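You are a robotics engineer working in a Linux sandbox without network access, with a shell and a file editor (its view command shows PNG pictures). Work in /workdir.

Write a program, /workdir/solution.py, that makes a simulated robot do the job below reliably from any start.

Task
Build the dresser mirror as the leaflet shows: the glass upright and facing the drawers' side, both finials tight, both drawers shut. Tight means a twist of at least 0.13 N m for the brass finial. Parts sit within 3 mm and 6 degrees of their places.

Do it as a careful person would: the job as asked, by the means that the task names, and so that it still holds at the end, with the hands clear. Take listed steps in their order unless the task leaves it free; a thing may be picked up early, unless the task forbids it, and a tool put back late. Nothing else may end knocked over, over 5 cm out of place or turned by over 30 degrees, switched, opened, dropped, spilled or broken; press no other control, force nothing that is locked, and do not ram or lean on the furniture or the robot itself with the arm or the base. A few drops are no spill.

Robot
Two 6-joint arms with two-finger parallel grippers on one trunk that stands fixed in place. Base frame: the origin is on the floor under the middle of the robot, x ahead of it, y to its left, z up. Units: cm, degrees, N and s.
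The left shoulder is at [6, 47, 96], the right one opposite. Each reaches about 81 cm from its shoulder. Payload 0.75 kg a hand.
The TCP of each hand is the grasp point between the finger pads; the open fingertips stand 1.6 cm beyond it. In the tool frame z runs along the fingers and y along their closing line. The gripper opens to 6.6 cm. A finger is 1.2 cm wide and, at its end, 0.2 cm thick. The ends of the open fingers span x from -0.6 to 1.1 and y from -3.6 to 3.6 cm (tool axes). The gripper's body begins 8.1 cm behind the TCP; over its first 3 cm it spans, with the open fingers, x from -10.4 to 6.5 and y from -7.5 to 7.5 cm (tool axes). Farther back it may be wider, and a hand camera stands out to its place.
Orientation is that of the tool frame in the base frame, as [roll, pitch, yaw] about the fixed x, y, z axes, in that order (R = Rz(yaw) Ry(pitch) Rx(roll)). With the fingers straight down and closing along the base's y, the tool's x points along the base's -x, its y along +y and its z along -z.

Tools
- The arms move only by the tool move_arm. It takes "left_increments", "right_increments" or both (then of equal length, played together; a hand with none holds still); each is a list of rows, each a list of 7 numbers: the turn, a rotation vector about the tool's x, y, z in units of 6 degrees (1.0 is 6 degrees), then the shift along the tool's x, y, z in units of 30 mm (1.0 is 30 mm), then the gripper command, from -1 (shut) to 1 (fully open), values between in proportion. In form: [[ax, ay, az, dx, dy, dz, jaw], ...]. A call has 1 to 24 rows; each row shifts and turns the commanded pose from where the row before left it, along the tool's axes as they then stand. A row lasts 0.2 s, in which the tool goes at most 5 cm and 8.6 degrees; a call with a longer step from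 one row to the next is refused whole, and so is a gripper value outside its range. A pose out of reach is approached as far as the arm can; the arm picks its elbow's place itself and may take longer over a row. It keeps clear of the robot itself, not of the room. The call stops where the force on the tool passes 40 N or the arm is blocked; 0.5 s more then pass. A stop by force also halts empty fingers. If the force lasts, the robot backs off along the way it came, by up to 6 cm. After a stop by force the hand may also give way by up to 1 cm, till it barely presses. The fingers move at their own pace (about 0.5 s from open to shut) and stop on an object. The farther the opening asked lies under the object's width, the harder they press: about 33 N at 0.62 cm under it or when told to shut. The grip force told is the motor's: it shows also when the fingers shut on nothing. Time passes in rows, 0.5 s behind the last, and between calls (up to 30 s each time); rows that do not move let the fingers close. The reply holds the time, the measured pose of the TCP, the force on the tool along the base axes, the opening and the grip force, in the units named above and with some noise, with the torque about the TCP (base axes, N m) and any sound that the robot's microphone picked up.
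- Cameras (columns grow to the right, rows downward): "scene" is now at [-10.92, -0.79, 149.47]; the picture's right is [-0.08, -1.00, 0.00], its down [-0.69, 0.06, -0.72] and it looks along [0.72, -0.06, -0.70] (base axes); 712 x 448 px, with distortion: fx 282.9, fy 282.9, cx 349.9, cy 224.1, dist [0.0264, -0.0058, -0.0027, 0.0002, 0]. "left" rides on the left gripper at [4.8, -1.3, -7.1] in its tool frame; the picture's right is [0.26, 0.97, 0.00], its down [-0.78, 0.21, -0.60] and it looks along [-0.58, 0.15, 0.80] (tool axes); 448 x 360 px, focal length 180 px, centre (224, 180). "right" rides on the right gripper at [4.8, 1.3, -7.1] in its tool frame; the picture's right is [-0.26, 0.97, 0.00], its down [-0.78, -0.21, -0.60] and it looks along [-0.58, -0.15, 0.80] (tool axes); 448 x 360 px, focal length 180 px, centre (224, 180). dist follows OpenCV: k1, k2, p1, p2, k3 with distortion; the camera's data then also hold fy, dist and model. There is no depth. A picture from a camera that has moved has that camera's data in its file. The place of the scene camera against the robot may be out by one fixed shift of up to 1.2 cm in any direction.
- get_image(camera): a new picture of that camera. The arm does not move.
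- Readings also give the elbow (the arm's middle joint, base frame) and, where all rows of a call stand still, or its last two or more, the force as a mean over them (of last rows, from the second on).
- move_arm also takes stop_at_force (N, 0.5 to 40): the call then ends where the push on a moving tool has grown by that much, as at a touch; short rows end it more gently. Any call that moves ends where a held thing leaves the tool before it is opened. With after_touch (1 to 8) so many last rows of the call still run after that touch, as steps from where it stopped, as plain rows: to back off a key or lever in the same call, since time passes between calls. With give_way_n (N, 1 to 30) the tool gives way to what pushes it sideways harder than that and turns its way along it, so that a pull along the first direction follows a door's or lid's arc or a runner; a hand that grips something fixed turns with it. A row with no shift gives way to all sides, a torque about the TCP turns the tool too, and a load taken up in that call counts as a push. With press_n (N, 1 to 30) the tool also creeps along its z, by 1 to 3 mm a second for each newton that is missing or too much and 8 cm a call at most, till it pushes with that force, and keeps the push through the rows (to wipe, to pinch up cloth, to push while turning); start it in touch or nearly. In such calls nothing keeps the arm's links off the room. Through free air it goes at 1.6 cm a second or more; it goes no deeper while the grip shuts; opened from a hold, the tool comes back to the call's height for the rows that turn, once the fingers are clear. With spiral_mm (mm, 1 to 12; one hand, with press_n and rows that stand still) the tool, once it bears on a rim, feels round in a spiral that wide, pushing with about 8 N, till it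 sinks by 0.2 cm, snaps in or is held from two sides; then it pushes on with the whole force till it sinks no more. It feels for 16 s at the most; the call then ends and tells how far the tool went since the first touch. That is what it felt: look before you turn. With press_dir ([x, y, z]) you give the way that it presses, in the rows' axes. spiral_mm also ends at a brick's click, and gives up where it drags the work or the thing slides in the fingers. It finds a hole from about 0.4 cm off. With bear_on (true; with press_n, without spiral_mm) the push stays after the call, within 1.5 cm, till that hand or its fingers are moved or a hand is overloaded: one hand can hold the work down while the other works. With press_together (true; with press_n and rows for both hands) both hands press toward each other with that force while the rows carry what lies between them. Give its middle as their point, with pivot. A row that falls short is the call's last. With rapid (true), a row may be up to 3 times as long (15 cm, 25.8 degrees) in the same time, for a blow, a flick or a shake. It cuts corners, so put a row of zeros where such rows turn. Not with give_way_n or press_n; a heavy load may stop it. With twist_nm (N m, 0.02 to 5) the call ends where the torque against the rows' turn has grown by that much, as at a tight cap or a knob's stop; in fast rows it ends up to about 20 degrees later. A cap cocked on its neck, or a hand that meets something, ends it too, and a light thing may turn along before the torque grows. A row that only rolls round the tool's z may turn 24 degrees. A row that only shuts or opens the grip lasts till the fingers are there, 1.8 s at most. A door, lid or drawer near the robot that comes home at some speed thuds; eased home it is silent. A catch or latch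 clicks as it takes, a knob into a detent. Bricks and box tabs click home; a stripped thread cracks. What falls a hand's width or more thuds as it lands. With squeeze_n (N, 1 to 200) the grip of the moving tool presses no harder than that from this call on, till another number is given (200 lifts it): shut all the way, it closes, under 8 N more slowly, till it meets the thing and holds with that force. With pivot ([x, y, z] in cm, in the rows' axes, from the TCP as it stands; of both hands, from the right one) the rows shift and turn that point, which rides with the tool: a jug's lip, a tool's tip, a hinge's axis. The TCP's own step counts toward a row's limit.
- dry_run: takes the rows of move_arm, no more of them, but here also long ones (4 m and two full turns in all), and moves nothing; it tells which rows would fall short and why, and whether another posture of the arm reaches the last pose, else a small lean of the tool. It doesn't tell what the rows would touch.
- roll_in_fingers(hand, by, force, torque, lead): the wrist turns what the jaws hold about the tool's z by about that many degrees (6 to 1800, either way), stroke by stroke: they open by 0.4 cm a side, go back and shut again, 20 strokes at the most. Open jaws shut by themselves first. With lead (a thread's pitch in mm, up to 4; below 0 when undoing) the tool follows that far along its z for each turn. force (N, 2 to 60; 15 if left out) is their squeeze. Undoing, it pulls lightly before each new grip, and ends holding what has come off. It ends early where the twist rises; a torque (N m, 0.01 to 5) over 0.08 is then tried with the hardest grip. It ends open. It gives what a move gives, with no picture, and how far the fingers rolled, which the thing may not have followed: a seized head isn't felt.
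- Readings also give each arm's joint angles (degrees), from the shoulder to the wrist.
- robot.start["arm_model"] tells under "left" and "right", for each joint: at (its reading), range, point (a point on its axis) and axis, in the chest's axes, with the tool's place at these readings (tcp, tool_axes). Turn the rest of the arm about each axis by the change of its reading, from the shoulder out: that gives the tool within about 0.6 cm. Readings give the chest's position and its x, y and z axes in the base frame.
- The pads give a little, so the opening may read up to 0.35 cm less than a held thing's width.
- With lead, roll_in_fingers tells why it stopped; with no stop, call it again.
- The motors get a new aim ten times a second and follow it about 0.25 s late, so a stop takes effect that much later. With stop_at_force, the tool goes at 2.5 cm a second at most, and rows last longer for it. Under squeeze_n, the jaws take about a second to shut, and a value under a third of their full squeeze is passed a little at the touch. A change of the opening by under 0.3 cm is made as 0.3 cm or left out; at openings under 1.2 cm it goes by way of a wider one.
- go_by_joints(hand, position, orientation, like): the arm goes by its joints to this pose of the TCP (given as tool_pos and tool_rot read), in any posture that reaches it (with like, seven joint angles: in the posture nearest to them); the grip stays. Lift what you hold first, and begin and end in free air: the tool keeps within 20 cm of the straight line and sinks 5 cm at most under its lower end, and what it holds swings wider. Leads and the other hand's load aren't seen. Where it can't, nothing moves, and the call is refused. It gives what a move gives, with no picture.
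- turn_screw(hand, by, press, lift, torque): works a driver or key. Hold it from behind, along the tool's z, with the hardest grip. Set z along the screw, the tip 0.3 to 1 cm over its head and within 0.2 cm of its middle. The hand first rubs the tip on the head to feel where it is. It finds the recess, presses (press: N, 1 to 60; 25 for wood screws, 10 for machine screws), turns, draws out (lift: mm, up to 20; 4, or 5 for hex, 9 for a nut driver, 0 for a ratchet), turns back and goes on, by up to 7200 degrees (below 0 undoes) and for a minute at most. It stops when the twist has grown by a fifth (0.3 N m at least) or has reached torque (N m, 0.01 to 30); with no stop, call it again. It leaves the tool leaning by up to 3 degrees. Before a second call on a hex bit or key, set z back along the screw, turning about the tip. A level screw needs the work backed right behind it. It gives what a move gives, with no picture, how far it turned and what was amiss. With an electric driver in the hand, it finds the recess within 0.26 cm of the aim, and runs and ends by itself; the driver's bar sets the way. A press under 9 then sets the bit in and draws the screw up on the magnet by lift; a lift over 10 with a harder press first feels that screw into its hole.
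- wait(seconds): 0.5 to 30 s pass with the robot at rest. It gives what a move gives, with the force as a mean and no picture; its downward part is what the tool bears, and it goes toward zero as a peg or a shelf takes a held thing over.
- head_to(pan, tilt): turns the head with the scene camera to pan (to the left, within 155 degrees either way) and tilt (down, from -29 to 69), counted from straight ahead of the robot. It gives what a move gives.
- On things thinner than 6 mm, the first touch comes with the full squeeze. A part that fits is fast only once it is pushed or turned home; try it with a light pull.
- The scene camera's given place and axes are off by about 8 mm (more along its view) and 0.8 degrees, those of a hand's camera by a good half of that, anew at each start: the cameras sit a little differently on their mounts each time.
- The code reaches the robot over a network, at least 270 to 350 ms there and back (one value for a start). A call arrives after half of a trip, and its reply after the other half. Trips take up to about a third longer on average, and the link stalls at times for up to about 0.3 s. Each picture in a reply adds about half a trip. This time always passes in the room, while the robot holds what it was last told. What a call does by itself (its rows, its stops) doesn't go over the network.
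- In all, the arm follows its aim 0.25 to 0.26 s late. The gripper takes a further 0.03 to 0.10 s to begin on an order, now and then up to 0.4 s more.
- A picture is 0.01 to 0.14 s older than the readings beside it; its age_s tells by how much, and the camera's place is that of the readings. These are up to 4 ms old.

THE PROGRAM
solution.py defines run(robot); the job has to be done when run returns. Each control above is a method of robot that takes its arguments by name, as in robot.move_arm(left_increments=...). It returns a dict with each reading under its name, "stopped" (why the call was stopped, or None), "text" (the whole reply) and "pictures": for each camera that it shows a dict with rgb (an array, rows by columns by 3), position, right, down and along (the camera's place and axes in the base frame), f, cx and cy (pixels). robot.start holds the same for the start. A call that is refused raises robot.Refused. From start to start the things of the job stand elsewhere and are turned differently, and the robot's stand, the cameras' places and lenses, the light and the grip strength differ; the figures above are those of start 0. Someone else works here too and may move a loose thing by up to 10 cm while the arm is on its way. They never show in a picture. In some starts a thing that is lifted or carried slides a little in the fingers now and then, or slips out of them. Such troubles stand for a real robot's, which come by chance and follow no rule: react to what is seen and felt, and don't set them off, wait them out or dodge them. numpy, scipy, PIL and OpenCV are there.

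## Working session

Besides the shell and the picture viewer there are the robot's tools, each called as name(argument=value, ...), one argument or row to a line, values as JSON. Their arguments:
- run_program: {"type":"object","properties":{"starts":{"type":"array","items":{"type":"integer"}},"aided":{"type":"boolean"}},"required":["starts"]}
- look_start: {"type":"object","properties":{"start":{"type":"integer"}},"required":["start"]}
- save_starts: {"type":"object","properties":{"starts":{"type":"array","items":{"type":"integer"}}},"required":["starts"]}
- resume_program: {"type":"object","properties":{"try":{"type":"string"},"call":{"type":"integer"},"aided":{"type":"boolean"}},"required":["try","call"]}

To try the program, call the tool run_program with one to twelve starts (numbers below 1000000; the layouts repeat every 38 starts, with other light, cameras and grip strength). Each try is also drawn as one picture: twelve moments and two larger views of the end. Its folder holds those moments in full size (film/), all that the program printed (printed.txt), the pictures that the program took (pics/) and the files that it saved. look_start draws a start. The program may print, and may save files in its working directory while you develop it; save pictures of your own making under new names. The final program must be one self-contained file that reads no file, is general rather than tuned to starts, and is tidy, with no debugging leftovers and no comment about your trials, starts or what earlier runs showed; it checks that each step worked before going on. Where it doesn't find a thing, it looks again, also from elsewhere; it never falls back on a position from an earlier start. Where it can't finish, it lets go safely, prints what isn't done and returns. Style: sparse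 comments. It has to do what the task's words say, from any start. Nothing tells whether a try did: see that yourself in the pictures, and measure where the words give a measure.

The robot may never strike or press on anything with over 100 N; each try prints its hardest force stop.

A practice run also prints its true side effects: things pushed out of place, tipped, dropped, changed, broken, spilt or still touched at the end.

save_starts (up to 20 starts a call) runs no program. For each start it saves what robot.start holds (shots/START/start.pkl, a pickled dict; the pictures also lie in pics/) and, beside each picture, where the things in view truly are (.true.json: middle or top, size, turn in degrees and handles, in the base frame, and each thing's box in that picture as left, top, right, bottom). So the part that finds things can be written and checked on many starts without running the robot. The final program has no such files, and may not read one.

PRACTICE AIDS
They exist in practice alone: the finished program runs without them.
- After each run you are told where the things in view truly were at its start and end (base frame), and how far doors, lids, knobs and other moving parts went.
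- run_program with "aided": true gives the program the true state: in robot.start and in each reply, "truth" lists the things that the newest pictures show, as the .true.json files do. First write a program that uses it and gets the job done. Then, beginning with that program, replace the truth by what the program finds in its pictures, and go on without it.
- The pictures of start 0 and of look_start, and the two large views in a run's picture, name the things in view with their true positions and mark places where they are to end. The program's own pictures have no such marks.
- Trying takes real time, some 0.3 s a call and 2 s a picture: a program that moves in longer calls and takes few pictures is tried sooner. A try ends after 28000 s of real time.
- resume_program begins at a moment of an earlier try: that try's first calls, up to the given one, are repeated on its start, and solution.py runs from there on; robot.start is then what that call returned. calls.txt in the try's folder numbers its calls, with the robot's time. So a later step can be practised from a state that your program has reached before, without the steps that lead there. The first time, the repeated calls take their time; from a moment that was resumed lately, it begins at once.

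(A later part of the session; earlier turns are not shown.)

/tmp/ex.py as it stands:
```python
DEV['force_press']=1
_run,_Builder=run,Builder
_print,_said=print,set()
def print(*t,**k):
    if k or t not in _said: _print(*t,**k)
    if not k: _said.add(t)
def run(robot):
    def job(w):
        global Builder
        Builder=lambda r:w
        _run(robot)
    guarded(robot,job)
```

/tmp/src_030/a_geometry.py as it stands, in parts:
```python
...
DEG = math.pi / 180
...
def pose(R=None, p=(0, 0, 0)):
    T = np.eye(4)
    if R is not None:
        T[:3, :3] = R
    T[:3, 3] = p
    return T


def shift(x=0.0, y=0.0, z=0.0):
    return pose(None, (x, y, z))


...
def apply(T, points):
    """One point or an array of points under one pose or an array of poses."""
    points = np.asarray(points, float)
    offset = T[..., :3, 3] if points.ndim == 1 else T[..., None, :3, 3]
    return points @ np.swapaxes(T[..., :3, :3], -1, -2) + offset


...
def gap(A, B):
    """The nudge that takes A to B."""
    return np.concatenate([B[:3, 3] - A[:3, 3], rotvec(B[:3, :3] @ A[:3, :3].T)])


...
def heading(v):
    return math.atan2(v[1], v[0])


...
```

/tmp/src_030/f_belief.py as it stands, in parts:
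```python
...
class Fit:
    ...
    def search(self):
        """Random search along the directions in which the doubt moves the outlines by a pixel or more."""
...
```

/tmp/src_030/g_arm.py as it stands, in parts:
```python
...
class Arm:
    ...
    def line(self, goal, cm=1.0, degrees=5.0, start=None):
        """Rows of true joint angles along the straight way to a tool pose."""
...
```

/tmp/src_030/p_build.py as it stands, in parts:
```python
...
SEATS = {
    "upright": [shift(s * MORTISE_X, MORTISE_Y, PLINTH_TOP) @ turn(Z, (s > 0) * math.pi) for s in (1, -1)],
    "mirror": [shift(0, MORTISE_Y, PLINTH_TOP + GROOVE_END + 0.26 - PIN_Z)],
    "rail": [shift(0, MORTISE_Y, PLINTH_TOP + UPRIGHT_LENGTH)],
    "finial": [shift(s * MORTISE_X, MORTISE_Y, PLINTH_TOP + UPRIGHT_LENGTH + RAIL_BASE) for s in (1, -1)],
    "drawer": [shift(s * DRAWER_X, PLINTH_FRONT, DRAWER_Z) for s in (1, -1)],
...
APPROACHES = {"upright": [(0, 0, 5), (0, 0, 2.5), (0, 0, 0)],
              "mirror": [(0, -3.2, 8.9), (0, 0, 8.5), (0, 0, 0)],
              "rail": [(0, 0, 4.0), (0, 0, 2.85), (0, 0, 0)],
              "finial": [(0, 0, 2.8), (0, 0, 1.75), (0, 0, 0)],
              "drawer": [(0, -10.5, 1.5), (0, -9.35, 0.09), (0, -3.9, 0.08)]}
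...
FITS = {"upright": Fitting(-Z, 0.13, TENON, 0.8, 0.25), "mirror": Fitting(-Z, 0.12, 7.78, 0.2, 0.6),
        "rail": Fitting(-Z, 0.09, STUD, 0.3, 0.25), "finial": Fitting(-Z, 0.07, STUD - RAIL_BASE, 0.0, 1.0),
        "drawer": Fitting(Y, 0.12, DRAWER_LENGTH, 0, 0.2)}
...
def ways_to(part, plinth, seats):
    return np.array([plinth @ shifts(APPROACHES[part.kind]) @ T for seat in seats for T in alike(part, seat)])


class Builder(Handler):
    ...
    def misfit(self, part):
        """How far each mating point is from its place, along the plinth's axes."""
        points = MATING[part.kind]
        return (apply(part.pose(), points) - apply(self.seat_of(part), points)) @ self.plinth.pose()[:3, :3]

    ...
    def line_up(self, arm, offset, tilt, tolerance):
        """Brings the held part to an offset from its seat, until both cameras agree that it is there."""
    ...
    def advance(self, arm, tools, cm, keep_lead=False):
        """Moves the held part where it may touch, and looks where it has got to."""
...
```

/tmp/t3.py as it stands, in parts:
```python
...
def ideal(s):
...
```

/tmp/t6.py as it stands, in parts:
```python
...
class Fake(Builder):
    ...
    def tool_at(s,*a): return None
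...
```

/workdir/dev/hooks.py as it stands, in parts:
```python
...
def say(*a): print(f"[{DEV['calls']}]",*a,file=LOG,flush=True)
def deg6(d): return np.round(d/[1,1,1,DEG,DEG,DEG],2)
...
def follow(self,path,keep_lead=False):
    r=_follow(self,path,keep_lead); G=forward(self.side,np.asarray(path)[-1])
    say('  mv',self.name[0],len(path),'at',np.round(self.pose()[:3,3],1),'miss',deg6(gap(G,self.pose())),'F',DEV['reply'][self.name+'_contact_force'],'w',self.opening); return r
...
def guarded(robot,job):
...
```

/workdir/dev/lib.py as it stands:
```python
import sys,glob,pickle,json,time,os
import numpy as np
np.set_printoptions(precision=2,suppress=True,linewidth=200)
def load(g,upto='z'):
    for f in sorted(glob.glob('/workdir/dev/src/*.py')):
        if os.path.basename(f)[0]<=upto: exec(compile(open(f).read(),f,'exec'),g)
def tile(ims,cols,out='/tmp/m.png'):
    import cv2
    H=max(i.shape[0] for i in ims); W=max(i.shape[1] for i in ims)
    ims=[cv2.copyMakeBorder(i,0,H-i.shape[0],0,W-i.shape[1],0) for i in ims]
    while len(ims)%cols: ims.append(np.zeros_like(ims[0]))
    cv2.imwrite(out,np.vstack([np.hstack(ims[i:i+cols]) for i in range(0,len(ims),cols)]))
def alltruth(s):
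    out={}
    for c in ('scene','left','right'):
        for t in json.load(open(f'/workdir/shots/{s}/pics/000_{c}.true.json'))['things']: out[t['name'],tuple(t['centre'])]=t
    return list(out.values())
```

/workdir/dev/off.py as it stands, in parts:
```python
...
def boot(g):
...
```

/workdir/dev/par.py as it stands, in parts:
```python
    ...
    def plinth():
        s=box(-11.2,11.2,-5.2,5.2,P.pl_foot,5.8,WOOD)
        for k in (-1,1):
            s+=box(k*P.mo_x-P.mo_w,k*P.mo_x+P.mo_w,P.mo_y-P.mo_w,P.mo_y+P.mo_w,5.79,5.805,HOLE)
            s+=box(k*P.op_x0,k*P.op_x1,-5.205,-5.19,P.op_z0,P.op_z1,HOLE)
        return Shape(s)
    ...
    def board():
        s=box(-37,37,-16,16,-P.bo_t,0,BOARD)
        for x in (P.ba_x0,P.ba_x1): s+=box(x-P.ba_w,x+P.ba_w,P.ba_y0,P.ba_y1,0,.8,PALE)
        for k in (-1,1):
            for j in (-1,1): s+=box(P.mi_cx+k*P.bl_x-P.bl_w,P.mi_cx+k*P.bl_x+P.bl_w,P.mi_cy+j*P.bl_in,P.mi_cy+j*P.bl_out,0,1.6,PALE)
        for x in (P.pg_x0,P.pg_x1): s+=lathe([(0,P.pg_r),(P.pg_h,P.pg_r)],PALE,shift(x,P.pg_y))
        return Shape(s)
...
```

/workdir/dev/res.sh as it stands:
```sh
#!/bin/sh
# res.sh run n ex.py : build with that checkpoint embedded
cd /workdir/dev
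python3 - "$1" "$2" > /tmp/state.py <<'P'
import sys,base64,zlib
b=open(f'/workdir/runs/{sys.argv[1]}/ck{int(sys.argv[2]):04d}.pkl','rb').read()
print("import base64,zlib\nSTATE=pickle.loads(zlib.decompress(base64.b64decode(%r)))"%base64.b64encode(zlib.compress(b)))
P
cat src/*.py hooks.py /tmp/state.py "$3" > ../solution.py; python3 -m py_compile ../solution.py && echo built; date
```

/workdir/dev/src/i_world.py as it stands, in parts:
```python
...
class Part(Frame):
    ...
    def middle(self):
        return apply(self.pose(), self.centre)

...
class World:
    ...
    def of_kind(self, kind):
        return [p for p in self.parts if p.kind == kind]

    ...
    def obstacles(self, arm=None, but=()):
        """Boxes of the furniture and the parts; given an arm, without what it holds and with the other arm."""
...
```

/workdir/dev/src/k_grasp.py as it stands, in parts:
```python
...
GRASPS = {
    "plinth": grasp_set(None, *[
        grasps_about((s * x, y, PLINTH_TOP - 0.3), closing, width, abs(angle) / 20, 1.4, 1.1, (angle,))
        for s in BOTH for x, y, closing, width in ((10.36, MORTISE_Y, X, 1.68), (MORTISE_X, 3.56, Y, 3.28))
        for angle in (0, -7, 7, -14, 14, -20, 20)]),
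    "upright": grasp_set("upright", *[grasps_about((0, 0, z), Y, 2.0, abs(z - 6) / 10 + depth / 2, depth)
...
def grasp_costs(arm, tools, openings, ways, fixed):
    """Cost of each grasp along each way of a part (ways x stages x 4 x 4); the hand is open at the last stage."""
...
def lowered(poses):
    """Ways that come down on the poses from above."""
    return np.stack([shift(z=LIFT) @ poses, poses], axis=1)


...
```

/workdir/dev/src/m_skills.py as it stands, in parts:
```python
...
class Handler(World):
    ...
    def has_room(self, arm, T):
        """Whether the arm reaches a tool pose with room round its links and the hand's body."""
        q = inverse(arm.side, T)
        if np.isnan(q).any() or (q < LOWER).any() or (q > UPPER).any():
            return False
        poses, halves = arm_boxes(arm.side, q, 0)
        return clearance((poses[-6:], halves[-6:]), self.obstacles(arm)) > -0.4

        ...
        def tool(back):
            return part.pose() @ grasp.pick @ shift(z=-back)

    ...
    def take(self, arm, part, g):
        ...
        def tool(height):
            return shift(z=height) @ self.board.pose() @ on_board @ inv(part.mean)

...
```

```bash
cd /workdir/runs; python3 - <<'P'
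import re,glob
for f in sorted(glob.glob('030*/log.txt')):
    on=False;buf=[]
    for l in open(f):
        m=re.search(r'plan (\w+) (\w+) (\d+) cost',l)
        if m: on=m[1]=='upright'; arm=m[2][0]
        if not on: continue
        if 'CHECKPOINT lined' in l: buf=[l.split()[0]]; 
        elif ' mv ' in l and buf: F=re.search(r'F \[(.*?)\]',l)[1]; buf.append('Fz%s'%F.replace(',',' ').split()[2])
        elif 'felt' in l and buf: buf.append(l.split('felt')[1].strip().replace(' ','')[1:-1])
        elif ' misfit' in l and buf: print(f[4:11],arm,*buf,'=>',l.split('misfit')[1].strip().replace(' ','')[1:-1]); buf=[]
P
```

```text
start0/ r [152] Fz5.5 [0.23,-0.24,2.1] Fz3.1 [-0.26,0.09,1.48] Fz-5.6 [-0.37,0.12,1.2] => [-0.01,0.1,1.39]
start0/ l [187] Fz-5.2 [-0.22,-0.23,2.36] Fz0.5 [0.37,0.1,1.63] Fz1.5 [0.53,0.22,1.95] => [-0.04,0.08,1.94]
start0/ l [199] Fz1.0 [-0.12,-0.19,2.15] Fz-2.2 [0.32,0.17,1.33] Fz-1.5 [0.29,0.13,1.04] => [0.08,0.06,1.05]
start15 r [115] Fz5.1 [0.11,-0.06,2.02] Fz2.2 [-0.38,-0.0,1.56] Fz-4.7 [-0.34,0.01,0.96] => [-0.03,-0.0,1.09]
start15 l [173] Fz9.7 [0.14,0.24,1.99] Fz6.6 [0.47,0.07,1.92] Fz4.6 [0.53,-0.03,2.0] => [-0.35,0.08,2.01]
start15 l [184] Fz7.6 [0.06,0.28,1.97] Fz4.8 [0.19,0.18,1.96] Fz5.8 [0.55,-0.09,1.97] => [-0.29,-0.01,2.0]
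start15 l [195] Fz7.0 [-0.02,0.44,1.99] Fz6.6 [0.22,0.27,1.99] Fz7.2 [0.52,0.08,1.99] => [-0.13,0.25,2.04]
start15 l [204] Fz4.6 [0.2,0.25,2.0] => [0.13,0.25,2.03]
start15 l [211] Fz7.1 [0.27,-0.17,2.02] => [0.1,-0.23,2.05]
start15 l [220] Fz6.2 [0.51,-0.02,1.94] => [0.1,-0.05,1.94]
start15 r [287] Fz4.9 [0.18,-0.13,2.26] Fz5.2 [0.06,0.32,1.56] Fz2.6 [-0.04,0.44,1.3] => [0.1,0.63,1.27]
start17 r [122] Fz6.5 [0.23,-0.5,2.1] Fz2.9 [-0.2,0.19,1.49] Fz-5.7 [-0.25,0.25,1.05] => [-0.07,0.01,1.17]
start17 l [159] Fz9.1 [0.01,-0.19,1.97] Fz0.3 [0.47,0.07,1.9] Fz2.8 [0.56,0.15,1.97] => [-0.51,-0.1,2.09]
start17 l [172] Fz3.4 [-0.13,-0.23,2.05] Fz-1.1 [0.29,0.03,1.53] Fz-1.7 [0.28,0.03,1.37] => [0.02,0.04,1.4]
start21 r [115] Fz3.9 [0.23,-0.12,2.01] Fz3.1 [-0.29,0.02,1.57] Fz-6.2 [-0.34,0.06,1.11] => [-0.03,-0.04,1.16]
start21 l [151] Fz7.2 [0.08,0.13,2.01] Fz-1.7 [0.07,0.07,1.44] Fz-1.1 [0.25,0.1,1.84] => [0.1,0.05,1.84]
start21 l [162] Fz7.0 [0.26,0.28,1.97] Fz-1.4 [0.38,0.02,1.85] Fz-1.8 [0.37,0.03,1.53] => [0.09,0.04,1.58]
start25 r [124] Fz5.0 [0.25,-0.2,2.05] Fz4.1 [-0.27,0.05,1.56] Fz-5.6 [-0.35,0.06,1.25] => [-0.11,0.01,1.32]
start25 l [173] Fz8.1 [0.08,-0.25,1.98] Fz-1.1 [0.32,0.05,1.47] Fz-1.6 [0.31,0.04,0.96] => [0.01,-0.03,1.06]
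start26 r [151] Fz5.2 [0.19,-0.21,2.06] Fz3.6 [-0.23,0.11,1.49] Fz-4.7 [-0.29,0.15,1.25] => [-0.06,0.0,1.29]
start26 l [183] Fz4.0 [0.01,-0.17,2.36] Fz-1.4 [0.46,0.19,1.7] Fz-2.0 [0.31,0.19,0.97] => [0.07,0.02,0.83]
start31 r [171] Fz3.8 [0.08,-0.43,2.05] Fz4.2 [-0.3,0.08,1.56] Fz-5.7 [-0.31,0.12,1.16] => [-0.07,0.01,1.09]
start31 l [224] Fz6.8 [-0.02,-0.23,2.05] Fz-0.4 [0.31,0.11,1.46] Fz-1.6 [0.31,0.12,1.14] => [0.02,0.03,1.17]
start35 r [136] Fz5.1 [0.18,-0.12,2.02] Fz2.8 [-0.45,0.04,1.49] Fz-5.0 [-0.41,0.1,1.0] => [-0.05,0.03,1.01]
start35 l [168] Fz4.5 [0.37,-0.2,2.07] Fz-0.9 [-0.41,0.06,1.56] Fz-2.9 [-0.26,0.25,0.9] => [0.1,0.04,0.93]
start4/ r [114] Fz5.5 [0.13,-0.49,2.04] Fz3.8 [-0.2,0.07,1.49] Fz-4.4 [-0.31,0.06,1.13] => [-0.03,0.01,1.17]
start4/ l [147] Fz7.0 [0.03,-0.22,2.03] Fz-0.7 [0.35,0.08,1.57] Fz-1.6 [0.28,0.09,0.99] => [0.02,0.0,0.99]
start5/ r [135] Fz4.3 [0.19,-0.28,2.08] Fz3.5 [-0.42,0.16,1.72] Fz-3.8 [-0.34,0.16,1.37] => [-0.07,0.02,1.48]
start5/ l [168] Fz0.9 [-0.06,-0.35,2.23] Fz-0.5 [0.27,0.07,1.39] Fz-1.4 [0.33,0.14,0.93] => [0.02,0.02,0.97]
```

```bash
cd /workdir/dev; cat /tmp/t6_all.txt | cut -c1-260; cat off.py; cat > /tmp/u2.py <<'P'
import sys; sys.path.insert(0,'/workdir/dev')
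from off import *
boot(globals())
import pickle
G=GRASPS['upright']
for run,n in (('030_start15',146),('030_start4',125)):
    import glob
    cks=sorted(int(f[-8:-4]) for f in glob.glob(f'/workdir/runs/{run}/ck*.pkl')); print(cks[:12])
P
OMP_NUM_THREADS=1 python3 /tmp/u2.py; grep -n "plan upright\|CHECKPOINT step" ../runs/030_start15/log.txt | head -12
```

```text
import 1.5377042293548584 {'plinth': 56, 'upright': 266, 'mirror': 460, 'rail': 104, 'drawer': 137, 'finial': 82}
0 9 OK finial L 5 5.0 t1.0 > | finial R 11 5.8 t0.6 > | drawer R 0 5.3 t0.7 > | SLIDE l | SLIDE r | up L 94 6.7 t0.7 > | up R 92 1.4 t1.4 | up L 140 1.2 t1.0 | mirror R 348 1.7 t1.7 | rail R 8 0.0 t0.0 | finial L 2 0.0 t0.0 lean0 | finial R 10 0.6 t0.6 lean0 |
1 9 OK drawer R 0 5.3 t0.7 > | SLIDE l | up L 93 6.7 t0.7 > | up R 92 1.4 t1.4 | up L 140 1.1 t1.0 | mirror R 169 0.0 t0.0 | rail R 6 0.0 t0.0 | finial R 10 0.6 t0.6 lean0 | finial R 7 1.5 t0.7 lean0 | drawer R 0 1.0 t0.7 | drawer L 0 1.5 t0.7 4s
2 9 OK drawer L 5 5.3 t0.7 > | rail R 0 4.0 t0.0 > | finial R 11 5.8 t0.6 > | SLIDE r | up L 94 6.7 t0.7 > | up R 92 1.4 t1.4 | up L 93 8.6 t0.7 > | up L 140 3.3 t3.3 | mirror R 169 0.0 t0.0 | rail R 6 0.0 t0.0 | finial R 8 0.9 t0.9 lean0 | finial R 7 1.5 t0.7
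3 9 OK finial L 11 5.9 t0.7 > | SLIDE l | SLIDE r | up L 93 6.7 t0.7 > | up R 92 1.4 t1.4 | up L 140 1.3 t1.0 | mirror R 348 1.8 t1.8 | rail R 8 0.0 t0.0 | finial R 10 0.6 t0.6 lean0 | finial L 11 0.6 t0.6 lean0 | drawer R 0 1.0 t0.7 | drawer L 0 2.0 t1.2 4s
4 9 BAD drawer L 0 5.3 t0.7 > | finial R 23 6.5 t2.2 > | SLIDE r | up L 93 6.7 t0.7 > | up R 92 1.4 t1.4 | up L 145 8.5 t1.0 > | up L 140 2.9 t2.9 | mirror R 169 0.0 t0.0 | rail R 6 0.0 t0.0 | finial R 10 0.6 t0.6 lean0 | finial R 5 0.9 t0.0 lean0 | drawer L 0
5 9 OK drawer L 32 5.3 t0.7 > | finial L 4 5.1 t0.8 > | finial R 4 4.8 t0.8 > | SLIDE l | up L 94 6.7 t0.7 > | up R 92 1.4 t1.4 | up L 140 1.2 t1.0 | mirror R 328 1.7 t1.5 | rail R 32 0.7 t0.7 | finial R 2 0.0 t0.0 lean0 | finial L 2 0.0 t0.0 lean0 | drawer L 
6 9 OK drawer R 0 5.3 t0.7 > | finial R 4 4.8 t0.8 > | SLIDE l | up L 93 6.7 t0.7 > | up R 92 1.4 t1.4 | up L 140 1.0 t1.0 | mirror R 169 0.2 t0.2 | rail R 6 0.0 t0.0 | finial R 2 0.0 t0.0 lean0 | finial R 9 1.7 t0.7 lean0 | drawer R 29 1.0 t0.7 | drawer L 0 1
7 9 OK rail R 0 4.0 t0.0 > | drawer L 2 5.3 t0.7 > | finial R 10 5.4 t0.2 > | finial L 11 5.8 t0.6 > | SLIDE l | up L 93 6.7 t0.7 > | up R 92 1.4 t1.4 | up L 140 1.0 t1.0 | mirror R 324 0.6 t0.6 | rail R 6 0.0 t0.0 | finial L 10 0.6 t0.6 lean0 | finial R 10 0.
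8 9 OK drawer R 0 5.3 t0.7 > | finial R 10 5.9 t0.7 > | SLIDE l | up L 93 6.7 t0.7 > | up R 92 1.4 t1.4 | up L 140 1.2 t1.0 | mirror R 193 1.2 t1.2 | rail R 6 0.0 t0.0 | finial R 11 0.6 t0.6 lean0 | finial R 10 1.9 t0.6 lean0 | drawer R 0 1.0 t0.7 | drawer L 1
9 9 OK drawer R 0 5.3 t0.7 > | SLIDE l | up L 94 6.7 t0.7 > | up R 92 1.4 t1.4 | up L 140 1.4 t1.0 | mirror R 348 1.8 t1.8 | rail R 77 3.1 t3.1 | finial R 11 0.6 t0.6 lean0 | finial R 8 1.8 t0.8 lean0 | drawer R 29 1.0 t0.7 | drawer L 31 6.6 t0.9 > | drawer L 
10 9 OK drawer R 0 5.3 t0.7 > | finial L 26 6.7 t1.7 > | finial R 4 5.0 t1.0 > | SLIDE l | up L 94 6.7 t0.7 > | up R 92 1.4 t1.4 | up L 140 1.1 t1.0 | mirror R 326 0.8 t0.7 | rail R 6 0.0 t0.0 | finial L 3 0.6 t0.6 lean0 | finial R 2 0.0 t0.0 lean0 | drawer R 
from lib import *
def boot(g):
    load(g); exec(open('/workdir/dev/hooks.py').read().replace("LOG=open('log.txt','w')","LOG=sys.stdout"),g)
    class Rb: start=None
    g['world_at']=lambda run,n: g['restore'](g['Builder'],Rb(),pickle.load(open(f'/workdir/runs/{run}/ck{n:04d}.pkl','rb')))
    def look_at(run,n,which='after'):
        import cv2
        d=pickle.load(open(f'/workdir/runs/{run}/l{n:04d}.pkl','rb')); w=g['restore'](g['Builder'],Rb(),pickle.loads(d[which])); T=d['told']
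        p=g['Picture'](dict(rgb=cv2.imdecode(d['png'],1),f=d['f'],cx=d['centre'][0]+.5,cy=d['centre'][1]+.5,along=T[:3,2],right=T[:3,0],position=T[:3,3]))
        for a in w.arms:
            for s,f in a.fingers.items(): f.mean=g['shift'](y=s*a.opening/2)
        p.camera=w.belief.nodes[d['camera']]; w.balance(p); p.d=d; return w,p
    g['look_at']=look_at
[17, 115, 132, 154, 173, 184, 195, 204, 211, 220, 249, 287]
[17, 114, 127, 147, 160, 187, 198, 218, 229, 250, 315, 335]
27:[17] CHECKPOINT step None
97:[78] plan upright left 93 cost 6.8 take 0.7 spot [43.66 10.88 81.67]
116:[96] plan upright right 90 cost 1.5 take 1.5 direct
164:[132] CHECKPOINT step None
165:[132] plan upright left 140 cost 2.0 take 1.1 direct
188:[154] CHECKPOINT step None
189:[154] plan upright left 140 cost 2.8 take 1.9 direct
327:[249] CHECKPOINT step None
328:[249] plan upright left 260 cost 9.9 take 1.6 spot [41.34  6.19 81.68]
349:[268] plan upright right 261 cost 1.6 take 1.6 direct
394:[300] CHECKPOINT step None
532:[391] CHECKPOINT step None
```

```bash
cd /workdir/dev; grep BAD /tmp/t6_all.txt | cut -c230-600; cat > /tmp/u2.py <<'P'
import sys; sys.path.insert(0,'/workdir/dev')
from off import *
boot(globals())
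G=GRASPS['upright']
for run,n in (('030_start15',132),('030_start4',127)):
    w=world_at(run,n); part=[p for p in w.of_kind('upright') if not p.fitted][0]
    print(run,w.plinth.pose()[:3,3],heading(w.plinth.pose()[:3,0])/DEG)
    fixed=w.obstacles(but=[part]); ways=ways_to(part,w.plinth.pose(),SEATS['upright'][:1])
    for arm in w.arms:
        give=grasp_costs(arm,G.tool,G.opening,ways,fixed)[0]; take=grasp_costs(arm,G.pick,G.opening,lowered(part.pose()[None]),fixed)[0]
        for g in np.argsort(give+G.cost)[:14]:
            print(arm.name,g,'z %.1f'%apply(G.tool[g],G.pinch[g])[2],'depth',G.pinch[g][2],'dir',np.round(G.tool[g][:3,2],2),'x',np.round(G.tool[g][:3,0],2),'give %.1f take %.1f cost %.2f'%(give[g],take[g],G.cost[g]))
P
OMP_NUM_THREADS=1 python3 /tmp/u2.py; ./lg 030_start15 132 175 XXX 170
```

```text
R 5 0.9 t0.0 lean0 | drawer L 0 1.0 t0.7 | drawer [58.1  24.8  76.64] tinf give 0.8 | FAIL | drawer [58.1  24.8  76.64] tinf give 0.8 | FAIL | drawer [58.1  24.8  76.64] tinf give 0.8 | FAIL | drawer [58.1  24.8  76.64] tinf give 0.8 | FAIL 50s
030_start15 [45.12 -0.15 74.81] -91.03960721738903
left 115 z 10.0 depth 0.5 dir [-0.71  0.   -0.71] x [ 0.71  0.   -0.71] give 1.1 take 0.6 cost 0.65
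left 140 z 10.0 depth 1.15 dir [-0.71  0.   -0.71] x [ 0.71  0.   -0.71] give 0.9 take 0.1 cost 0.97
left 248 z 6.0 depth 1.15 dir [0.   0.26 0.97] x [ 0.   -0.97  0.26] give inf take inf cost 0.80
left 249 z 6.0 depth 1.15 dir [0. 0. 1.] x [ 0. -1.  0.] give inf take inf cost 0.80
left 250 z 6.0 depth 1.15 dir [0. 0. 1.] x [ 0.  1. -0.] give inf take inf cost 0.80
left 251 z 6.0 depth 1.15 dir [ 0.   -0.26  0.97] x [0.   0.97 0.26] give inf take inf cost 0.80
left 252 z 6.0 depth 1.15 dir [ 0.   -0.5   0.87] x [0.   0.87 0.5 ] give inf take inf cost 0.80
left 253 z 6.0 depth 1.15 dir [ 0.   -0.71  0.71] x [ 0.   -0.71 -0.71] give inf take inf cost 0.80
left 254 z 6.0 depth 1.15 dir [ 0.   -0.71  0.71] x [0.   0.71 0.71] give inf take inf cost 0.80
left 255 z 6.0 depth 1.15 dir [ 0.   -0.87  0.5 ] x [ 0.   -0.5  -0.87] give inf take inf cost 0.80
left 240 z 6.0 depth 1.15 dir [ 0.  1. -0.] x [ 0. -0. -1.] give inf take inf cost 0.80
left 241 z 6.0 depth 1.15 dir [0.   0.97 0.26] x [ 0.   -0.26  0.97] give inf take inf cost 0.80
left 242 z 6.0 depth 1.15 dir [0.   0.97 0.26] x [ 0.    0.26 -0.97] give inf take inf cost 0.80
left 243 z 6.0 depth 1.15 dir [0.   0.87 0.5 ] x [ 0.   -0.5   0.87] give inf take inf cost 0.80
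right 87 z 7.0 depth 0.5 dir [ 0.71  0.   -0.71] x [-0.71  0.   -0.71] give 0.0 take inf cost 0.35
right 83 z 7.0 depth 0.5 dir [ 0.97  0.   -0.26] x [-0.26  0.   -0.97] give 0.0 take inf cost 0.35
right 85 z 7.0 depth 0.5 dir [ 0.87  0.   -0.5 ] x [-0.5   0.   -0.87] give 0.0 take inf cost 0.35
right 81 z 7.0 depth 0.5 dir [1. 0. 0.] x [ 0.  0. -1.] give 0.0 take inf cost 0.35
right 86 z 7.0 depth 0.5 dir [ 0.87  0.   -0.5 ] x [0.5  0.   0.87] give 0.0 take inf cost 0.35
right 28 z 4.5 depth 0.5 dir [ 0.87  0.   -0.5 ] x [-0.5   0.   -0.87] give 0.0 take inf cost 0.40
right 29 z 4.5 depth 0.5 dir [ 0.87  0.   -0.5 ] x [0.5  0.   0.87] give 0.0 take inf cost 0.40
right 26 z 4.5 depth 0.5 dir [ 0.97  0.   -0.26] x [-0.26  0.   -0.97] give 0.0 take inf cost 0.40
right 136 z 10.0 depth 0.5 dir [ 0.71  0.   -0.71] x [-0.71  0.   -0.71] give 0.0 take inf cost 0.65
right 133 z 10.0 depth 0.5 dir [ 0.97  0.   -0.26] x [0.26 0.   0.97] give 0.0 take inf cost 0.65
right 135 z 10.0 depth 0.5 dir [ 0.87  0.   -0.5 ] x [0.5  0.   0.87] give 0.0 take inf cost 0.65
right 137 z 10.0 depth 0.5 dir [ 0.5   0.   -0.87] x [-0.87  0.   -0.5 ] give 0.0 take inf cost 0.65
right 134 z 10.0 depth 0.5 dir [ 0.87  0.   -0.5 ] x [-0.5   0.   -0.87] give 0.0 take inf cost 0.65
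right 132 z 10.0 depth 0.5 dir [ 0.97  0.   -0.26] x [-0.26  0.   -0.97] give 0.0 take inf cost 0.65
030_start4 [39.83  0.5  74.63] -93.09887981796345
left 115 z 10.0 depth 0.5 dir [-0.71  0.   -0.71] x [ 0.71  0.   -0.71] give 0.0 take 0.6 cost 0.65
left 263 z 6.0 depth 1.15 dir [ 0.   -0.87 -0.5 ] x [ 0.    0.5  -0.87] give 0.1 take inf cost 0.80
left 140 z 10.0 depth 1.15 dir [-0.71  0.   -0.71] x [ 0.71  0.   -0.71] give 0.0 take 0.1 cost 0.97
left 173 z 13.5 depth 0.5 dir [-0.71  0.   -0.71] x [ 0.71  0.   -0.71] give 0.0 take inf cost 1.00
left 265 z 6.0 depth 1.15 dir [ 0.   -0.71 -0.71] x [ 0.    0.71 -0.71] give 0.4 take inf cost 0.80
left 261 z 6.0 depth 1.15 dir [ 0.   -0.97 -0.26] x [ 0.    0.26 -0.97] give 0.5 take inf cost 0.80
left 207 z 13.5 depth 1.15 dir [-0.71  0.   -0.71] x [ 0.71  0.   -0.71] give 0.0 take 0.8 cost 1.32
left 114 z 10.0 depth 0.5 dir [-0.5   0.   -0.87] x [ 0.87  0.   -0.5 ] give 1.1 take inf cost 0.65
left 138 z 10.0 depth 1.15 dir [-0.5   0.   -0.87] x [ 0.87  0.   -0.5 ] give 1.0 take inf cost 0.97
left 251 z 6.0 depth 1.15 dir [ 0.   -0.26  0.97] x [0.   0.97 0.26] give inf take inf cost 0.80
left 252 z 6.0 depth 1.15 dir [ 0.   -0.5   0.87] x [0.   0.87 0.5 ] give inf take inf cost 0.80
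left 253 z 6.0 depth 1.15 dir [ 0.   -0.71  0.71] x [ 0.   -0.71 -0.71] give inf take inf cost 0.80
left 254 z 6.0 depth 1.15 dir [ 0.   -0.71  0.71] x [0.   0.71 0.71] give inf take inf cost 0.80
left 255 z 6.0 depth 1.15 dir [ 0.   -0.87  0.5 ] x [ 0.   -0.5  -0.87] give inf take inf cost 0.80
right 85 z 7.0 depth 0.5 dir [ 0.87  0.   -0.5 ] x [-0.5   0.   -0.87] give 0.0 take inf cost 0.35
right 83 z 7.0 depth 0.5 dir [ 0.97  0.   -0.26] x [-0.26  0.   -0.97] give 0.0 take inf cost 0.35
right 87 z 7.0 depth 0.5 dir [ 0.71  0.   -0.71] x [-0.71  0.   -0.71] give 0.0 take inf cost 0.35
right 86 z 7.0 depth 0.5 dir [ 0.87  0.   -0.5 ] x [0.5  0.   0.87] give 0.0 take inf cost 0.35
right 28 z 4.5 depth 0.5 dir [ 0.87  0.   -0.5 ] x [-0.5   0.   -0.87] give 0.0 take inf cost 0.40
right 26 z 4.5 depth 0.5 dir [ 0.97  0.   -0.26] x [-0.26  0.   -0.97] give 0.0 take inf cost 0.40
right 81 z 7.0 depth 0.5 dir [1. 0. 0.] x [ 0.  0. -1.] give 0.2 take inf cost 0.35
right 132 z 10.0 depth 0.5 dir [ 0.97  0.   -0.26] x [-0.26  0.   -0.97] give 0.0 take inf cost 0.65
right 134 z 10.0 depth 0.5 dir [ 0.87  0.   -0.5 ] x [-0.5   0.   -0.87] give 0.0 take inf cost 0.65
right 133 z 10.0 depth 0.5 dir [ 0.97  0.   -0.26] x [0.26 0.   0.97] give 0.0 take inf cost 0.65
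right 135 z 10.0 depth 0.5 dir [ 0.87  0.   -0.5 ] x [0.5  0.   0.87] give 0.0 take inf cost 0.65
right 137 z 10.0 depth 0.5 dir [ 0.5   0.   -0.87] x [-0.87  0.   -0.5 ] give 0.0 take inf cost 0.65
right 136 z 10.0 depth 0.5 dir [ 0.71  0.   -0.71] x [-0.71  0.   -0.71] give 0.0 take inf cost 0.65
right 130 z 10.0 depth 0.5 dir [1. 0. 0.] x [ 0.  0. -1.] give 0.0 take inf cost 0.65
[132] look left boa:0.99/400 pli:0.98/48 upr:0.99/140 fin:0.89/49  pli err[-0.5  0.1  0.3] t0
[132] find drawer True [(191, 0.94), (184, 0.94), (145, 0.89)] [59.53 19.04 76.62]  dra err[-0.5  0.  -0.1] t0 5.1s
[132] CHECKPOINT step None
[132] plan upright left 140 cost 2.0 take 1.1 direct
[134]   mv l 41 at [51.9 30.9 80.6] miss [-0.02 -0.05 -0.13 -0.21  0.22  0.24] F [-1.3, 0.5, 3.6] w 4.4
[135] look left boa:1.00/209 pli:1.00/8 upr:0.96/178 dra:0.88/165  pli err[-0.5  0.1  0.3] t0
[136]   mv l 12 at [51.8 28.9 78.7] miss [-0.06  0.01 -0.   -0.1  -0.06 -0.06] F [-7.1, 1.8, 3.7] w 4.4
[137] look left boa:0.98/194 upr:0.92/180 dra:0.86/146  pli err[-0.5  0.1  0.3] t0
[137]   near [ 0.    0.03 -0.01]
[138]   mv l 6 at [51.9 27.4 77.2] miss [-0.02  0.02 -0.04 -0.18  0.02  0.01] F [-7.7, 1.4, 3.3] w 4.4
[138]   reached [-0.04  0.02  0.01]
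[139]   jaw l 0.0 -> 1.91 32.9 [51.93 27.34 77.15]
[141]   mv l 5 at [51.9 27.4 81. ] miss [ 0.02  0.07 -0.13  0.33  0.21  0.3 ] F [8.6, -1.7, -5.7] w 1.91
[142] look left boa:1.00/142 pli:1.00/21 upr:0.98/154 dra:0.93/246  upr err[-0.4  0.  -0.2] t90 pli err[-0.5  0.1  0.3] t0
[142]   sits [ 0.09 -0.01 -0.05] Support(share=np.float64(0.9811810512654122), amount=np.float64(154.09999999999997), merit=np.float32(169.90451))
[144]   mv l 29 at [46.2 -8.3 96.4] miss [ 0.01  0.1  -0.31  0.06  0.48  0.14] F [-12.6, 11.6, -3.0] w 1.89
[145] look left upr:0.16/155 boa:0.98/121 mir:0.87/363 dra:0.83/179 fin:0.81/70  upr err[-0.6  2.5 -0.3] t27 pli err[-0.5  0.   0.3] t0
[145]   sits [ 0.09 -0.01 -0.05] Support(share=np.float64(0.1577591757887959), amount=np.float64(155.29999999999998), merit=np.float32(-27.189339))
[145] TROUBLE the upright has shifted in the fingers
[147]   mv l 29 at [47.3 47.4 79.4] miss [ 0.08  0.05  0.01 -0.22 -0.2   0.48] F [5.8, -0.4, -6.9] w 1.89
[148] look left boa:0.92/106 upr:0.63/245 fin:0.86/124  upr err[-0.2  0.1 -0. ] t76 pli err[-0.5  0.   0.3] t0
[149]   mv l 13 at [46.8 47.1 77.2] miss [ 0.03 -0.02 -0.03  0.09  0.16 -0.07] F [-3.5, 0.4, 5.3] w 1.89
[150]   mv l 5 at [46.8 47.1 76.6] miss [ 0.11  0.05  0.15 -0.02 -0.37 -0.03] F [-5.7, 0.7, 8.3] w 1.89
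[151]   jaw l 4.4 -> 4.4 0.0 [46.81 47.17 76.49]
[153]   mv l 6 at [43.  45.6 79.3] miss [-0.06 -0.01 -0.07  0.15 -0.11  0.05] F [4.8, -0.1, -7.1] w 4.4
[154] look left boa:0.83/150 upr:0.98/263 fin:0.86/106  pli err[-0.5  0.   0.3] t0
[154] CHECKPOINT step None
[154] plan upright left 140 cost 2.8 take 1.9 direct
[155]   mv l 5 at [44.1 46.2 79. ] miss [-0.07  0.07  0.01  0.   -0.04 -0.19] F [-5.5, 0.4, 3.4] w 4.4
[156] look left boa:0.90/139 upr:0.97/175 fin:0.86/123  pli err[-0.5  0.   0.3] t0
[157]   mv l 12 at [45.9 46.9 77. ] miss [-0.08  0.01 -0.03  0.06  0.01 -0.09] F [-5.4, -0.3, 4.5] w 4.4
[158] look left boa:0.88/95 upr:0.94/178 fin:0.94/53  pli err[-0.5  0.   0.3] t0
[158]   near [-0.06 -0.04 -0.02]
[159]   mv l 6 at [47.4 47.5 75.5] miss [-0.01  0.06  0.03  0.03  0.08 -0.07] F [-4.7, -0.7, 4.5] w 4.4
[159]   reached [ 0.03 -0.06 -0.01]
[160]   jaw l 0.0 -> 1.91 32.8 [47.41 47.56 75.44]
[162]   mv l 5 at [47.4 47.7 79.3] miss [-0.    0.12 -0.12  0.3   0.11  0.28] F [4.5, -1.2, -7.7] w 1.91
[163] look left boa:0.90/103 upr:0.97/158 fin:0.86/118  upr err[-0.3  0.  -0.2] t90 pli err[-0.5  0.   0.3] t0
[163]   sits [-0.01 -0.01  0.01] Support(share=np.float64(0.9714648065948003), amount=np.float64(157.7), merit=np.float32(135.99858))
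[165]   mv l 29 at [45.9 -8.5 96.5] miss [-0.32 -0.17 -0.19  0.21  0.18 -0.29] F [-12.2, 12.7, -2.4] w 1.91
[166] look left boa:0.97/116 mir:0.87/381 upr:0.98/152 dra:0.81/164 fin:0.84/66  upr err[-0.5  0.1 -0. ] t1 pli err[-0.5  0.   0.3] t0
[166]   sits [ 0.19 -0.02  0.19] Support(share=np.float64(0.9769736842105263), amount=np.float64(152.0), merit=np.float32(138.62592))
[168]   mv r 39 at [ 36.3 -11.4  87.3] miss [ 0.01 -0.04  0.07 -0.2  -0.17 -0.04] F [-3.9, -7.7, 2.0] w 6.6
[168]   gaze off blind 89
[169] look right boa:0.95/274 pli:1.00/200 mir:0.93/138 upr:0.99/136 rai:0.87/152 dra:0.94/216 fin:0.92/80  upr err[-0.5 -0.  -0. ] t1 pli err[-0.5  0.   0.3] t0
[170]   mv l 12 at [45.3 -9.1 94. ] miss [ 0.04  0.06 -0.42  0.35  0.52 -0.19] F [-11.8, 12.8, -0.5] w 1.91
[171] look left boa:0.96/128 pli:1.00/19 mir:0.89/357 upr:0.95/150 dra:0.86/214 fin:0.87/61  upr err[-0.5  0.  -0.1] t7 pli err[-0.5  0.   0.3] t0
[172] look right boa:0.93/271 pli:1.00/189 mir:0.94/142 upr:1.00/137 rai:0.83/145 dra:0.95/226 fin:0.93/80  upr err[-0.5  0.  -0.1] t7 pli err[-0.5  0.   0.3] t0
[172]   lined [[-0.11, -0.06, -0.46]]
[173]   mv l 13 at [45.3 -9.2 94.2] miss [ 0.04 -0.04 -0.19  0.16 -0.04  0.27] F [4.5, -3.6, 2.7] w 1.91
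[173]   lined [[-0.01, 0.04, -0.19]]
[173] CHECKPOINT lined 405.1
[174]   mv l 5 at [45.2 -9.4 93.9] miss [-0.05 -0.26  0.24 -0.57 -0.15  0.29] F [10.9, -10.5, 9.7] w 1.91
[174]   felt [[0.14, 0.24, 1.99]]
[175]   mv l 5 at [44.9 -9.7 93.8] miss [ 0.22 -0.01  0.41 -0.7  -0.64 -0.07] F [8.6, -6.6, 6.6] w 1.91
[175]   felt [[0.47, 0.07, 1.92]]
```

```bash
cd /workdir/dev; cat > ex14.py <<'P'
VAR={'A':((-0.25,None,5),(-0.25,0.25,5),(0.3,0.5,5),(0.15,0.9,0)),
     'C':((-0.25,None,7),(-0.25,0.0,7),(0.3,0.1,7),(0.3,0.55,7),(0.15,0.9,0)),
     'E':((-0.3,None,10),(-0.3,0.0,10),(0.3,0.1,10),(0.3,0.55,10),(0.15,0.7,5),(0.1,0.9,0))}
def run(robot):
    def job(w):
        arm=[a for a in w.arms if a.held][0]; part=arm.held; fit=FITS['upright']; lined_up=np.array(APPROACHES['upright'][1]); inward=-Z; ahead=0.5
        for rep in range(2):
          for v,c in (('C',(1,1)),('A',(-1,1)),('C',(-1,1)),('E',(1,1)),('C',(1,-1)),('E',(-1,1)),('C',(-1,-1)),('A',(1,1))):
            corner=np.array([*c,0.])
            way=[(lined_up+al*corner+(0 if d is None else ahead+d)*inward,np.cross(corner,inward)*deg*DEG) for al,d,deg in VAR[v]]
            if not all(w.has_room(arm,w.tool_at(arm,*s)) for s in way): say('TRIAL',v,c,'no room'); continue
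            w.line_up(arm,*way[0],np.array([.13,.13,.3]))
            before=part.mean
            w.advance(arm,[w.tool_at(arm,*s) for s in way],0.25,keep_lead=True)
            say('TRIAL',v,c,np.round(w.misfit(part),2),deg6(gap(before,part.mean))[3:])
            arm.follow(arm.line(shift(z=3.2-w.misfit(part)[0,2])@arm.pose(),0.5))
    guarded(robot,job)
P
./res.sh 030_start15 173 ex14.py
```

```text
built
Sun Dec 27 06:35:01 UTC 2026
```

resume_program(
  try="030_start15",
  call=173,
  aided=true,
)

```text
start 15: the program ran to its end; ended at 644 s after 115 calls; force stops 0; side effects: mr upright1 is still touched; picture: runs/031_start15/film.png
truly, at the start (base frame, cm): mirror plinth middle [59.5, 3.2, 77.8], turned 6.0 degrees; mirror upright middle [46.4, 24.7, 76.8], turned -80.0 degrees; trinket drawer middle [64.4, 22.8, 76.7], turned -117.0 degrees; mirror upright middle [52.4, 24.7, 76.8], turned -80.0 degrees; trinket drawer middle [42.4, -23.2, 76.7], turned -28.0 degrees; framed mirror middle [68.8, -24.6, 82.0], turned -90.0 degrees; crest rail middle [55.7, -20.2, 76.7], turned 123.0 degrees; brass finial middle [42.6, 4.4, 76.1], turned 166.0 degrees; brass finial middle [42.6, -32.8, 76.1], turned 14.0 degrees; mirror project board middle [57.1, 0.3, 75.2], turned -90.0 degrees
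truly, at the end (base frame, cm): mirror plinth middle [45.6, -0.2, 77.8], turned -91.0 degrees; mirror upright middle [47.0, 8.6, 89.1], turned -92.0 degrees; trinket drawer middle [66.8, 19.6, 76.7], turned -97.0 degrees; mirror upright middle [46.5, -8.8, 92.4], turned 90.0 degrees; trinket drawer middle [42.4, -23.2, 76.7], turned -28.0 degrees; framed mirror middle [68.8, -24.6, 82.0], turned -90.0 degrees; crest rail middle [51.7, -54.7, 75.8], turned 70.0 degrees; brass finial middle [60.0, 33.9, 76.1], turned -19.0 degrees; brass finial middle [42.6, -33.0, 76.1], turned -71.0 degrees; mirror project board middle [57.1, 0.3, 75.2], turned -90.0 degrees
```

```bash
cd /workdir/runs; cat > /workdir/dev/trial.py <<'P'
import re,sys
for run in sys.argv[1:]:
  buf=[]
  for l in open(f'/workdir/runs/{run}/log.txt'):
    if ' mv ' in l: F=re.search(r'F \[(.*?)\]',l)[1]; fz=F.replace(',',' ').split()[2]
    elif 'felt' in l: buf.append('Fz'+fz+l.split('felt')[1].strip().replace(' ','')[1:-1])
    elif 'TRIAL' in l: print(l.strip()[:80],*buf); buf=[]
P
python3 /workdir/dev/trial.py 031_start15; cut -c1-30,230-700 /tmp/t6_all.txt | grep BAD; wc -l /tmp/t6_all.txt
```

```text
[173] TRIAL C (1, 1) no room
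[183] TRIAL A (-1, 1) [[0.06 0.05 1.24]] [ 0.43 -0.37 -0.17] Fz5.4[0.37,-0.21,2.03] Fz2.3[0.08,0.0,1.91] Fz-6.1[-0.02,0.1,1.24]
[195] TRIAL C (-1, 1) [[0.09 0.05 1.2 ]] [ 0.43 -0.69 -0.07] Fz6.1[0.34,-0.21,2.03] Fz-0.1[-0.01,0.13,2.13] Fz6.8[0.06,0.16,2.12] Fz-2.3[-0.03,0.11,1.24]
[196] TRIAL E (1, 1) no room
[207] TRIAL C (1, -1) [[0.01 0.   0.93]] [ 0.08  0.83 -0.3 ] Fz0.7[-0.23,0.32,2.24] Fz1.2[0.29,0.19,1.89] Fz1.5[0.18,0.14,1.67] Fz2.8[0.27,0.02,1.17]
[219] TRIAL E (-1, 1) [[0.05 0.04 1.21]] [ 0.49 -0.56 -0.49] Fz2.4[0.32,-0.37,2.07] Fz-1.5[0.03,0.05,1.97] Fz1.9[-0.1,-0.02,1.63] Fz-2.3[-0.09,0.1,1.46] Fz-4.0[-0.07,0.14,1.22]
[229] TRIAL C (-1, -1) [[ 0.06 -0.02  1.  ]] [-0.32 -1.13  0.37] Fz2.8[0.23,0.18,1.99] Fz-3.0[-0.26,-0.19,1.84] Fz4.1[-0.26,-0.2,1.7] Fz-2.0[-0.21,-0.17,0.94]
[230] TRIAL A (1, 1) no room
[230] TRIAL C (1, 1) no room
[242] TRIAL A (-1, 1) [[0.07 0.06 1.47]] [ 0.55 -0.55 -0.36] Fz9.4[0.61,-0.15,2.02] Fz3.6[0.18,-0.06,1.96] Fz-3.4[-0.08,0.12,1.41]
[253] TRIAL C (-1, 1) [[0.06 0.04 1.43]] [ 0.3  -0.6  -0.15] Fz7.9[0.47,-0.27,2.0] Fz1.3[-0.02,0.0,2.01] Fz6.4[-0.07,-0.01,1.49] Fz-2.8[-0.07,0.1,1.4]
[254] TRIAL E (1, 1) no room
[264] TRIAL C (1, -1) [[-0.   -0.04  1.22]] [-0.5   1.89  0.4 ] Fz1.0[-0.08,0.33,2.11] Fz-1.1[0.41,0.11,2.04] Fz1.2[0.46,-0.13,1.87] Fz-0.5[0.44,-0.2,1.23]
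[276] TRIAL E (-1, 1) [[0.06 0.02 1.18]] [ 0.39 -0.59 -0.17] Fz3.8[0.38,-0.26,2.11] Fz0.9[0.04,-0.04,1.91] Fz4.7[0.08,0.03,1.66] Fz-4.2[-0.09,0.05,1.58] Fz-5.8[-0.05,0.1,1.17]
[287] TRIAL C (-1, -1) [[ 0.04 -0.04  0.91]] [-0.57 -0.91  0.4 ] Fz2.5[0.29,0.27,2.02] Fz-2.6[-0.32,-0.22,1.9] Fz2.1[-0.23,-0.19,1.6] Fz-1.0[-0.15,-0.24,0.91]
[288] TRIAL A (1, 1) no room
4 9 BAD drawer L 0 5.3 t0.7 > R 5 0.9 t0.0 lean0 | drawer L 0 1.0 t0.7 | drawer [58.1  24.8  76.64] tinf give 0.8 | FAIL | drawer [58.1  24.8  76.64] tinf give 0.8 | FAIL | drawer [58.1  24.8  76.64] tinf give 0.8 | FAIL | drawer [58.1  24.8  76.64] tinf give 0.8 | FAIL 50s
13 9 BAD drawer R 0 5.3 t0.7 >wer R 0 1.0 t0.7 | drawer [63.7  21.6  76.64] tinf give 0.0 | FAIL | drawer [63.7  21.6  76.64] tinf give 0.0 | FAIL | drawer [63.7  21.6  76.64] tinf give 0.0 | FAIL | drawer [63.7  21.6  76.64] tinf give 0.0 | FAIL 42s
25 9 BAD rail L 0 4.0 t0.0 > | 68.5 -10.4  75.2] tinf give 0.0 | FAIL | finial [ 68.5 -10.4  75.2] tinf give 0.0 | FAIL | finial [ 68.5 -10.4  75.2] tinf give 0.0 | FAIL | finial [ 68.5 -10.4  75.2] tinf give 0.0 | FAIL | drawer R 0 1.0 t0.7 | drawer L 1 6.1 t0.7 > | drawer L 0 1.5 t0.7 21s
39 /tmp/t6_all.txt
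```

```bash
cd /workdir/dev; sed -i "s/for v,c in ((.*/for v,c in SEQ:/; s/range(2)/range(REPS)/" ex14.py; cat >> ex14.py <<'P'
SEQ=(('C',(1,-1)),('C',(-1,1)),('C',(1,1)),('C',(-1,-1)),('E',(1,-1))); REPS=2
P
./res.sh 030_start17 122 ex14.py; cat > /tmp/u3.py <<'P'
import sys; sys.path.insert(0,'/tmp')
from t3 import *
for s in (4,13):
    w=ideal(s); print(s,'leaflet',(w.board.pose()@w.leaflet)[:3,3],heading(w.leaflet[:3,0])/DEG)
    G=GRASPS['drawer']
    for part in w.of_kind('drawer'):
        print(part.middle(),heading(part.pose()[:3,1])/DEG)
        for lf in (w.leaflet,None):
            keep=w.leaflet; w.leaflet=lf
            for arm in w.arms:
                c=grasp_costs(arm,G.pick,G.opening,lowered(part.pose()[None]),w.obstacles(but=[part]))[0]+G.cost
                print('  ',arm.name,lf is None,np.isfinite(c).sum(),c.min())
            w.leaflet=keep
P
OMP_NUM_THREADS=1 python3 /tmp/u3.py; grep "^4 \|^13 " /tmp/t6_all.txt | cut -c1-400
```

```text
built
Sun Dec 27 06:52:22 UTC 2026
import 1.7377004623413086 {'plinth': 56, 'upright': 266, 'mirror': 460, 'rail': 104, 'drawer': 137, 'finial': 82}
[0] leaflet [-31.68  11.97  -0.9   -0.69] 2939.995554407798
4 leaflet [60.17 31.15 74.  ] -39.28457025198838
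[58.1  24.8  76.64] -165.0
   left False 0 inf
   right False 0 inf
   left True 86 0.6666666666666666
   right True 0 inf
[35.4   1.5  76.64] 3.7015841978020416e-15
   left False 72 0.6666666666666666
   right False 64 0.6666666666666666
   left True 75 0.6666666666666666
   right True 64 0.6666666666666666
[0] leaflet [-48.07  11.64  -0.9   -0.81] 3228.409179226021
13 leaflet [63.64 43.07 74.  ] -46.68931172406511
[63.7  21.6  76.64] -153.0
   left False 0 inf
   right False 0 inf
   left True 39 0.677009528451277
   right True 0 inf
[ 41.2  -20.6   76.64] -17.999999999999996
   left False 0 inf
   right False 108 0.6666666666666666
   left True 0 inf
   right True 108 0.6666666666666666
4 9 BAD drawer L 0 5.3 t0.7 > | finial R 23 6.5 t2.2 > | SLIDE r | up L 93 6.7 t0.7 > | up R 92 1.4 t1.4 | up L 145 8.5 t1.0 > | up L 140 2.9 t2.9 | mirror R 169 0.0 t0.0 | rail R 6 0.0 t0.0 | finial R 10 0.6 t0.6 lean0 | finial R 5 0.9 t0.0 lean0 | drawer L 0 1.0 t0.7 | drawer [58.1  24.8  76.64] tinf give 0.8 | FAIL | drawer [58.1  24.8  76.64] tinf give 0.8 | FAIL | drawer [58.1  24.8  76.64] t
13 9 BAD drawer R 0 5.3 t0.7 > | SLIDE r | up L 94 6.7 t0.7 > | up R 92 1.4 t1.4 | up L 36 8.3 t0.9 > | up L 140 2.7 t1.8 | mirror R 169 0.6 t0.6 | rail R 6 0.0 t0.0 | finial R 11 0.6 t0.6 lean0 | finial R 11 1.0 t0.6 lean0 | drawer R 0 1.0 t0.7 | drawer [63.7  21.6  76.64] tinf give 0.0 | FAIL | drawer [63.7  21.6  76.64] tinf give 0.0 | FAIL | drawer [63.7  21.6  76.64] tinf give 0.0 | FAIL | dr
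```

resume_program(
  try="030_start17",
  call=122,
  aided=true,
)

```text
start 17: the program ran to its end; ended at 533 s after 116 calls; force stops 0; side effects: mr upright0 is still touched; picture: runs/032_start17/film.png
truly, at the start (base frame, cm): mirror plinth middle [57.0, 15.0, 77.8], turned -90.0 degrees; mirror upright middle [41.5, 39.4, 76.8], turned -51.0 degrees; trinket drawer middle [58.8, 41.3, 76.7], turned 9.0 degrees; mirror upright middle [47.5, 39.4, 76.8], turned -51.0 degrees; trinket drawer middle [45.2, -7.7, 76.7], turned -119.0 degrees; framed mirror middle [63.5, -10.0, 82.0], turned -90.0 degrees; crest rail middle [58.3, -16.4, 76.7], turned 82.0 degrees; brass finial middle [37.5, 16.4, 76.1], turned -36.0 degrees; brass finial middle [40.1, -17.5, 76.1], turned -175.0 degrees; mirror project board middle [52.0, 15.0, 75.2], turned -90.0 degrees
truly, at the end (base frame, cm): mirror plinth middle [40.4, 0.9, 77.8], turned -89.0 degrees; mirror upright middle [41.4, 9.5, 91.8], turned -90.0 degrees; trinket drawer middle [58.8, 41.3, 76.7], turned 9.0 degrees; mirror upright middle [47.5, 39.4, 76.8], turned -134.0 degrees; trinket drawer middle [40.2, -36.9, 75.8], turned 51.0 degrees; framed mirror middle [63.5, -10.0, 82.0], turned -90.0 degrees; crest rail middle [58.3, -16.4, 76.7], turned 82.0 degrees; brass finial middle [35.8, 71.9, 75.2], turned 52.0 degrees; brass finial middle [40.1, -17.8, 76.1], turned -87.0 degrees; mirror project board middle [52.0, 15.0, 75.2], turned -90.0 degrees
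```

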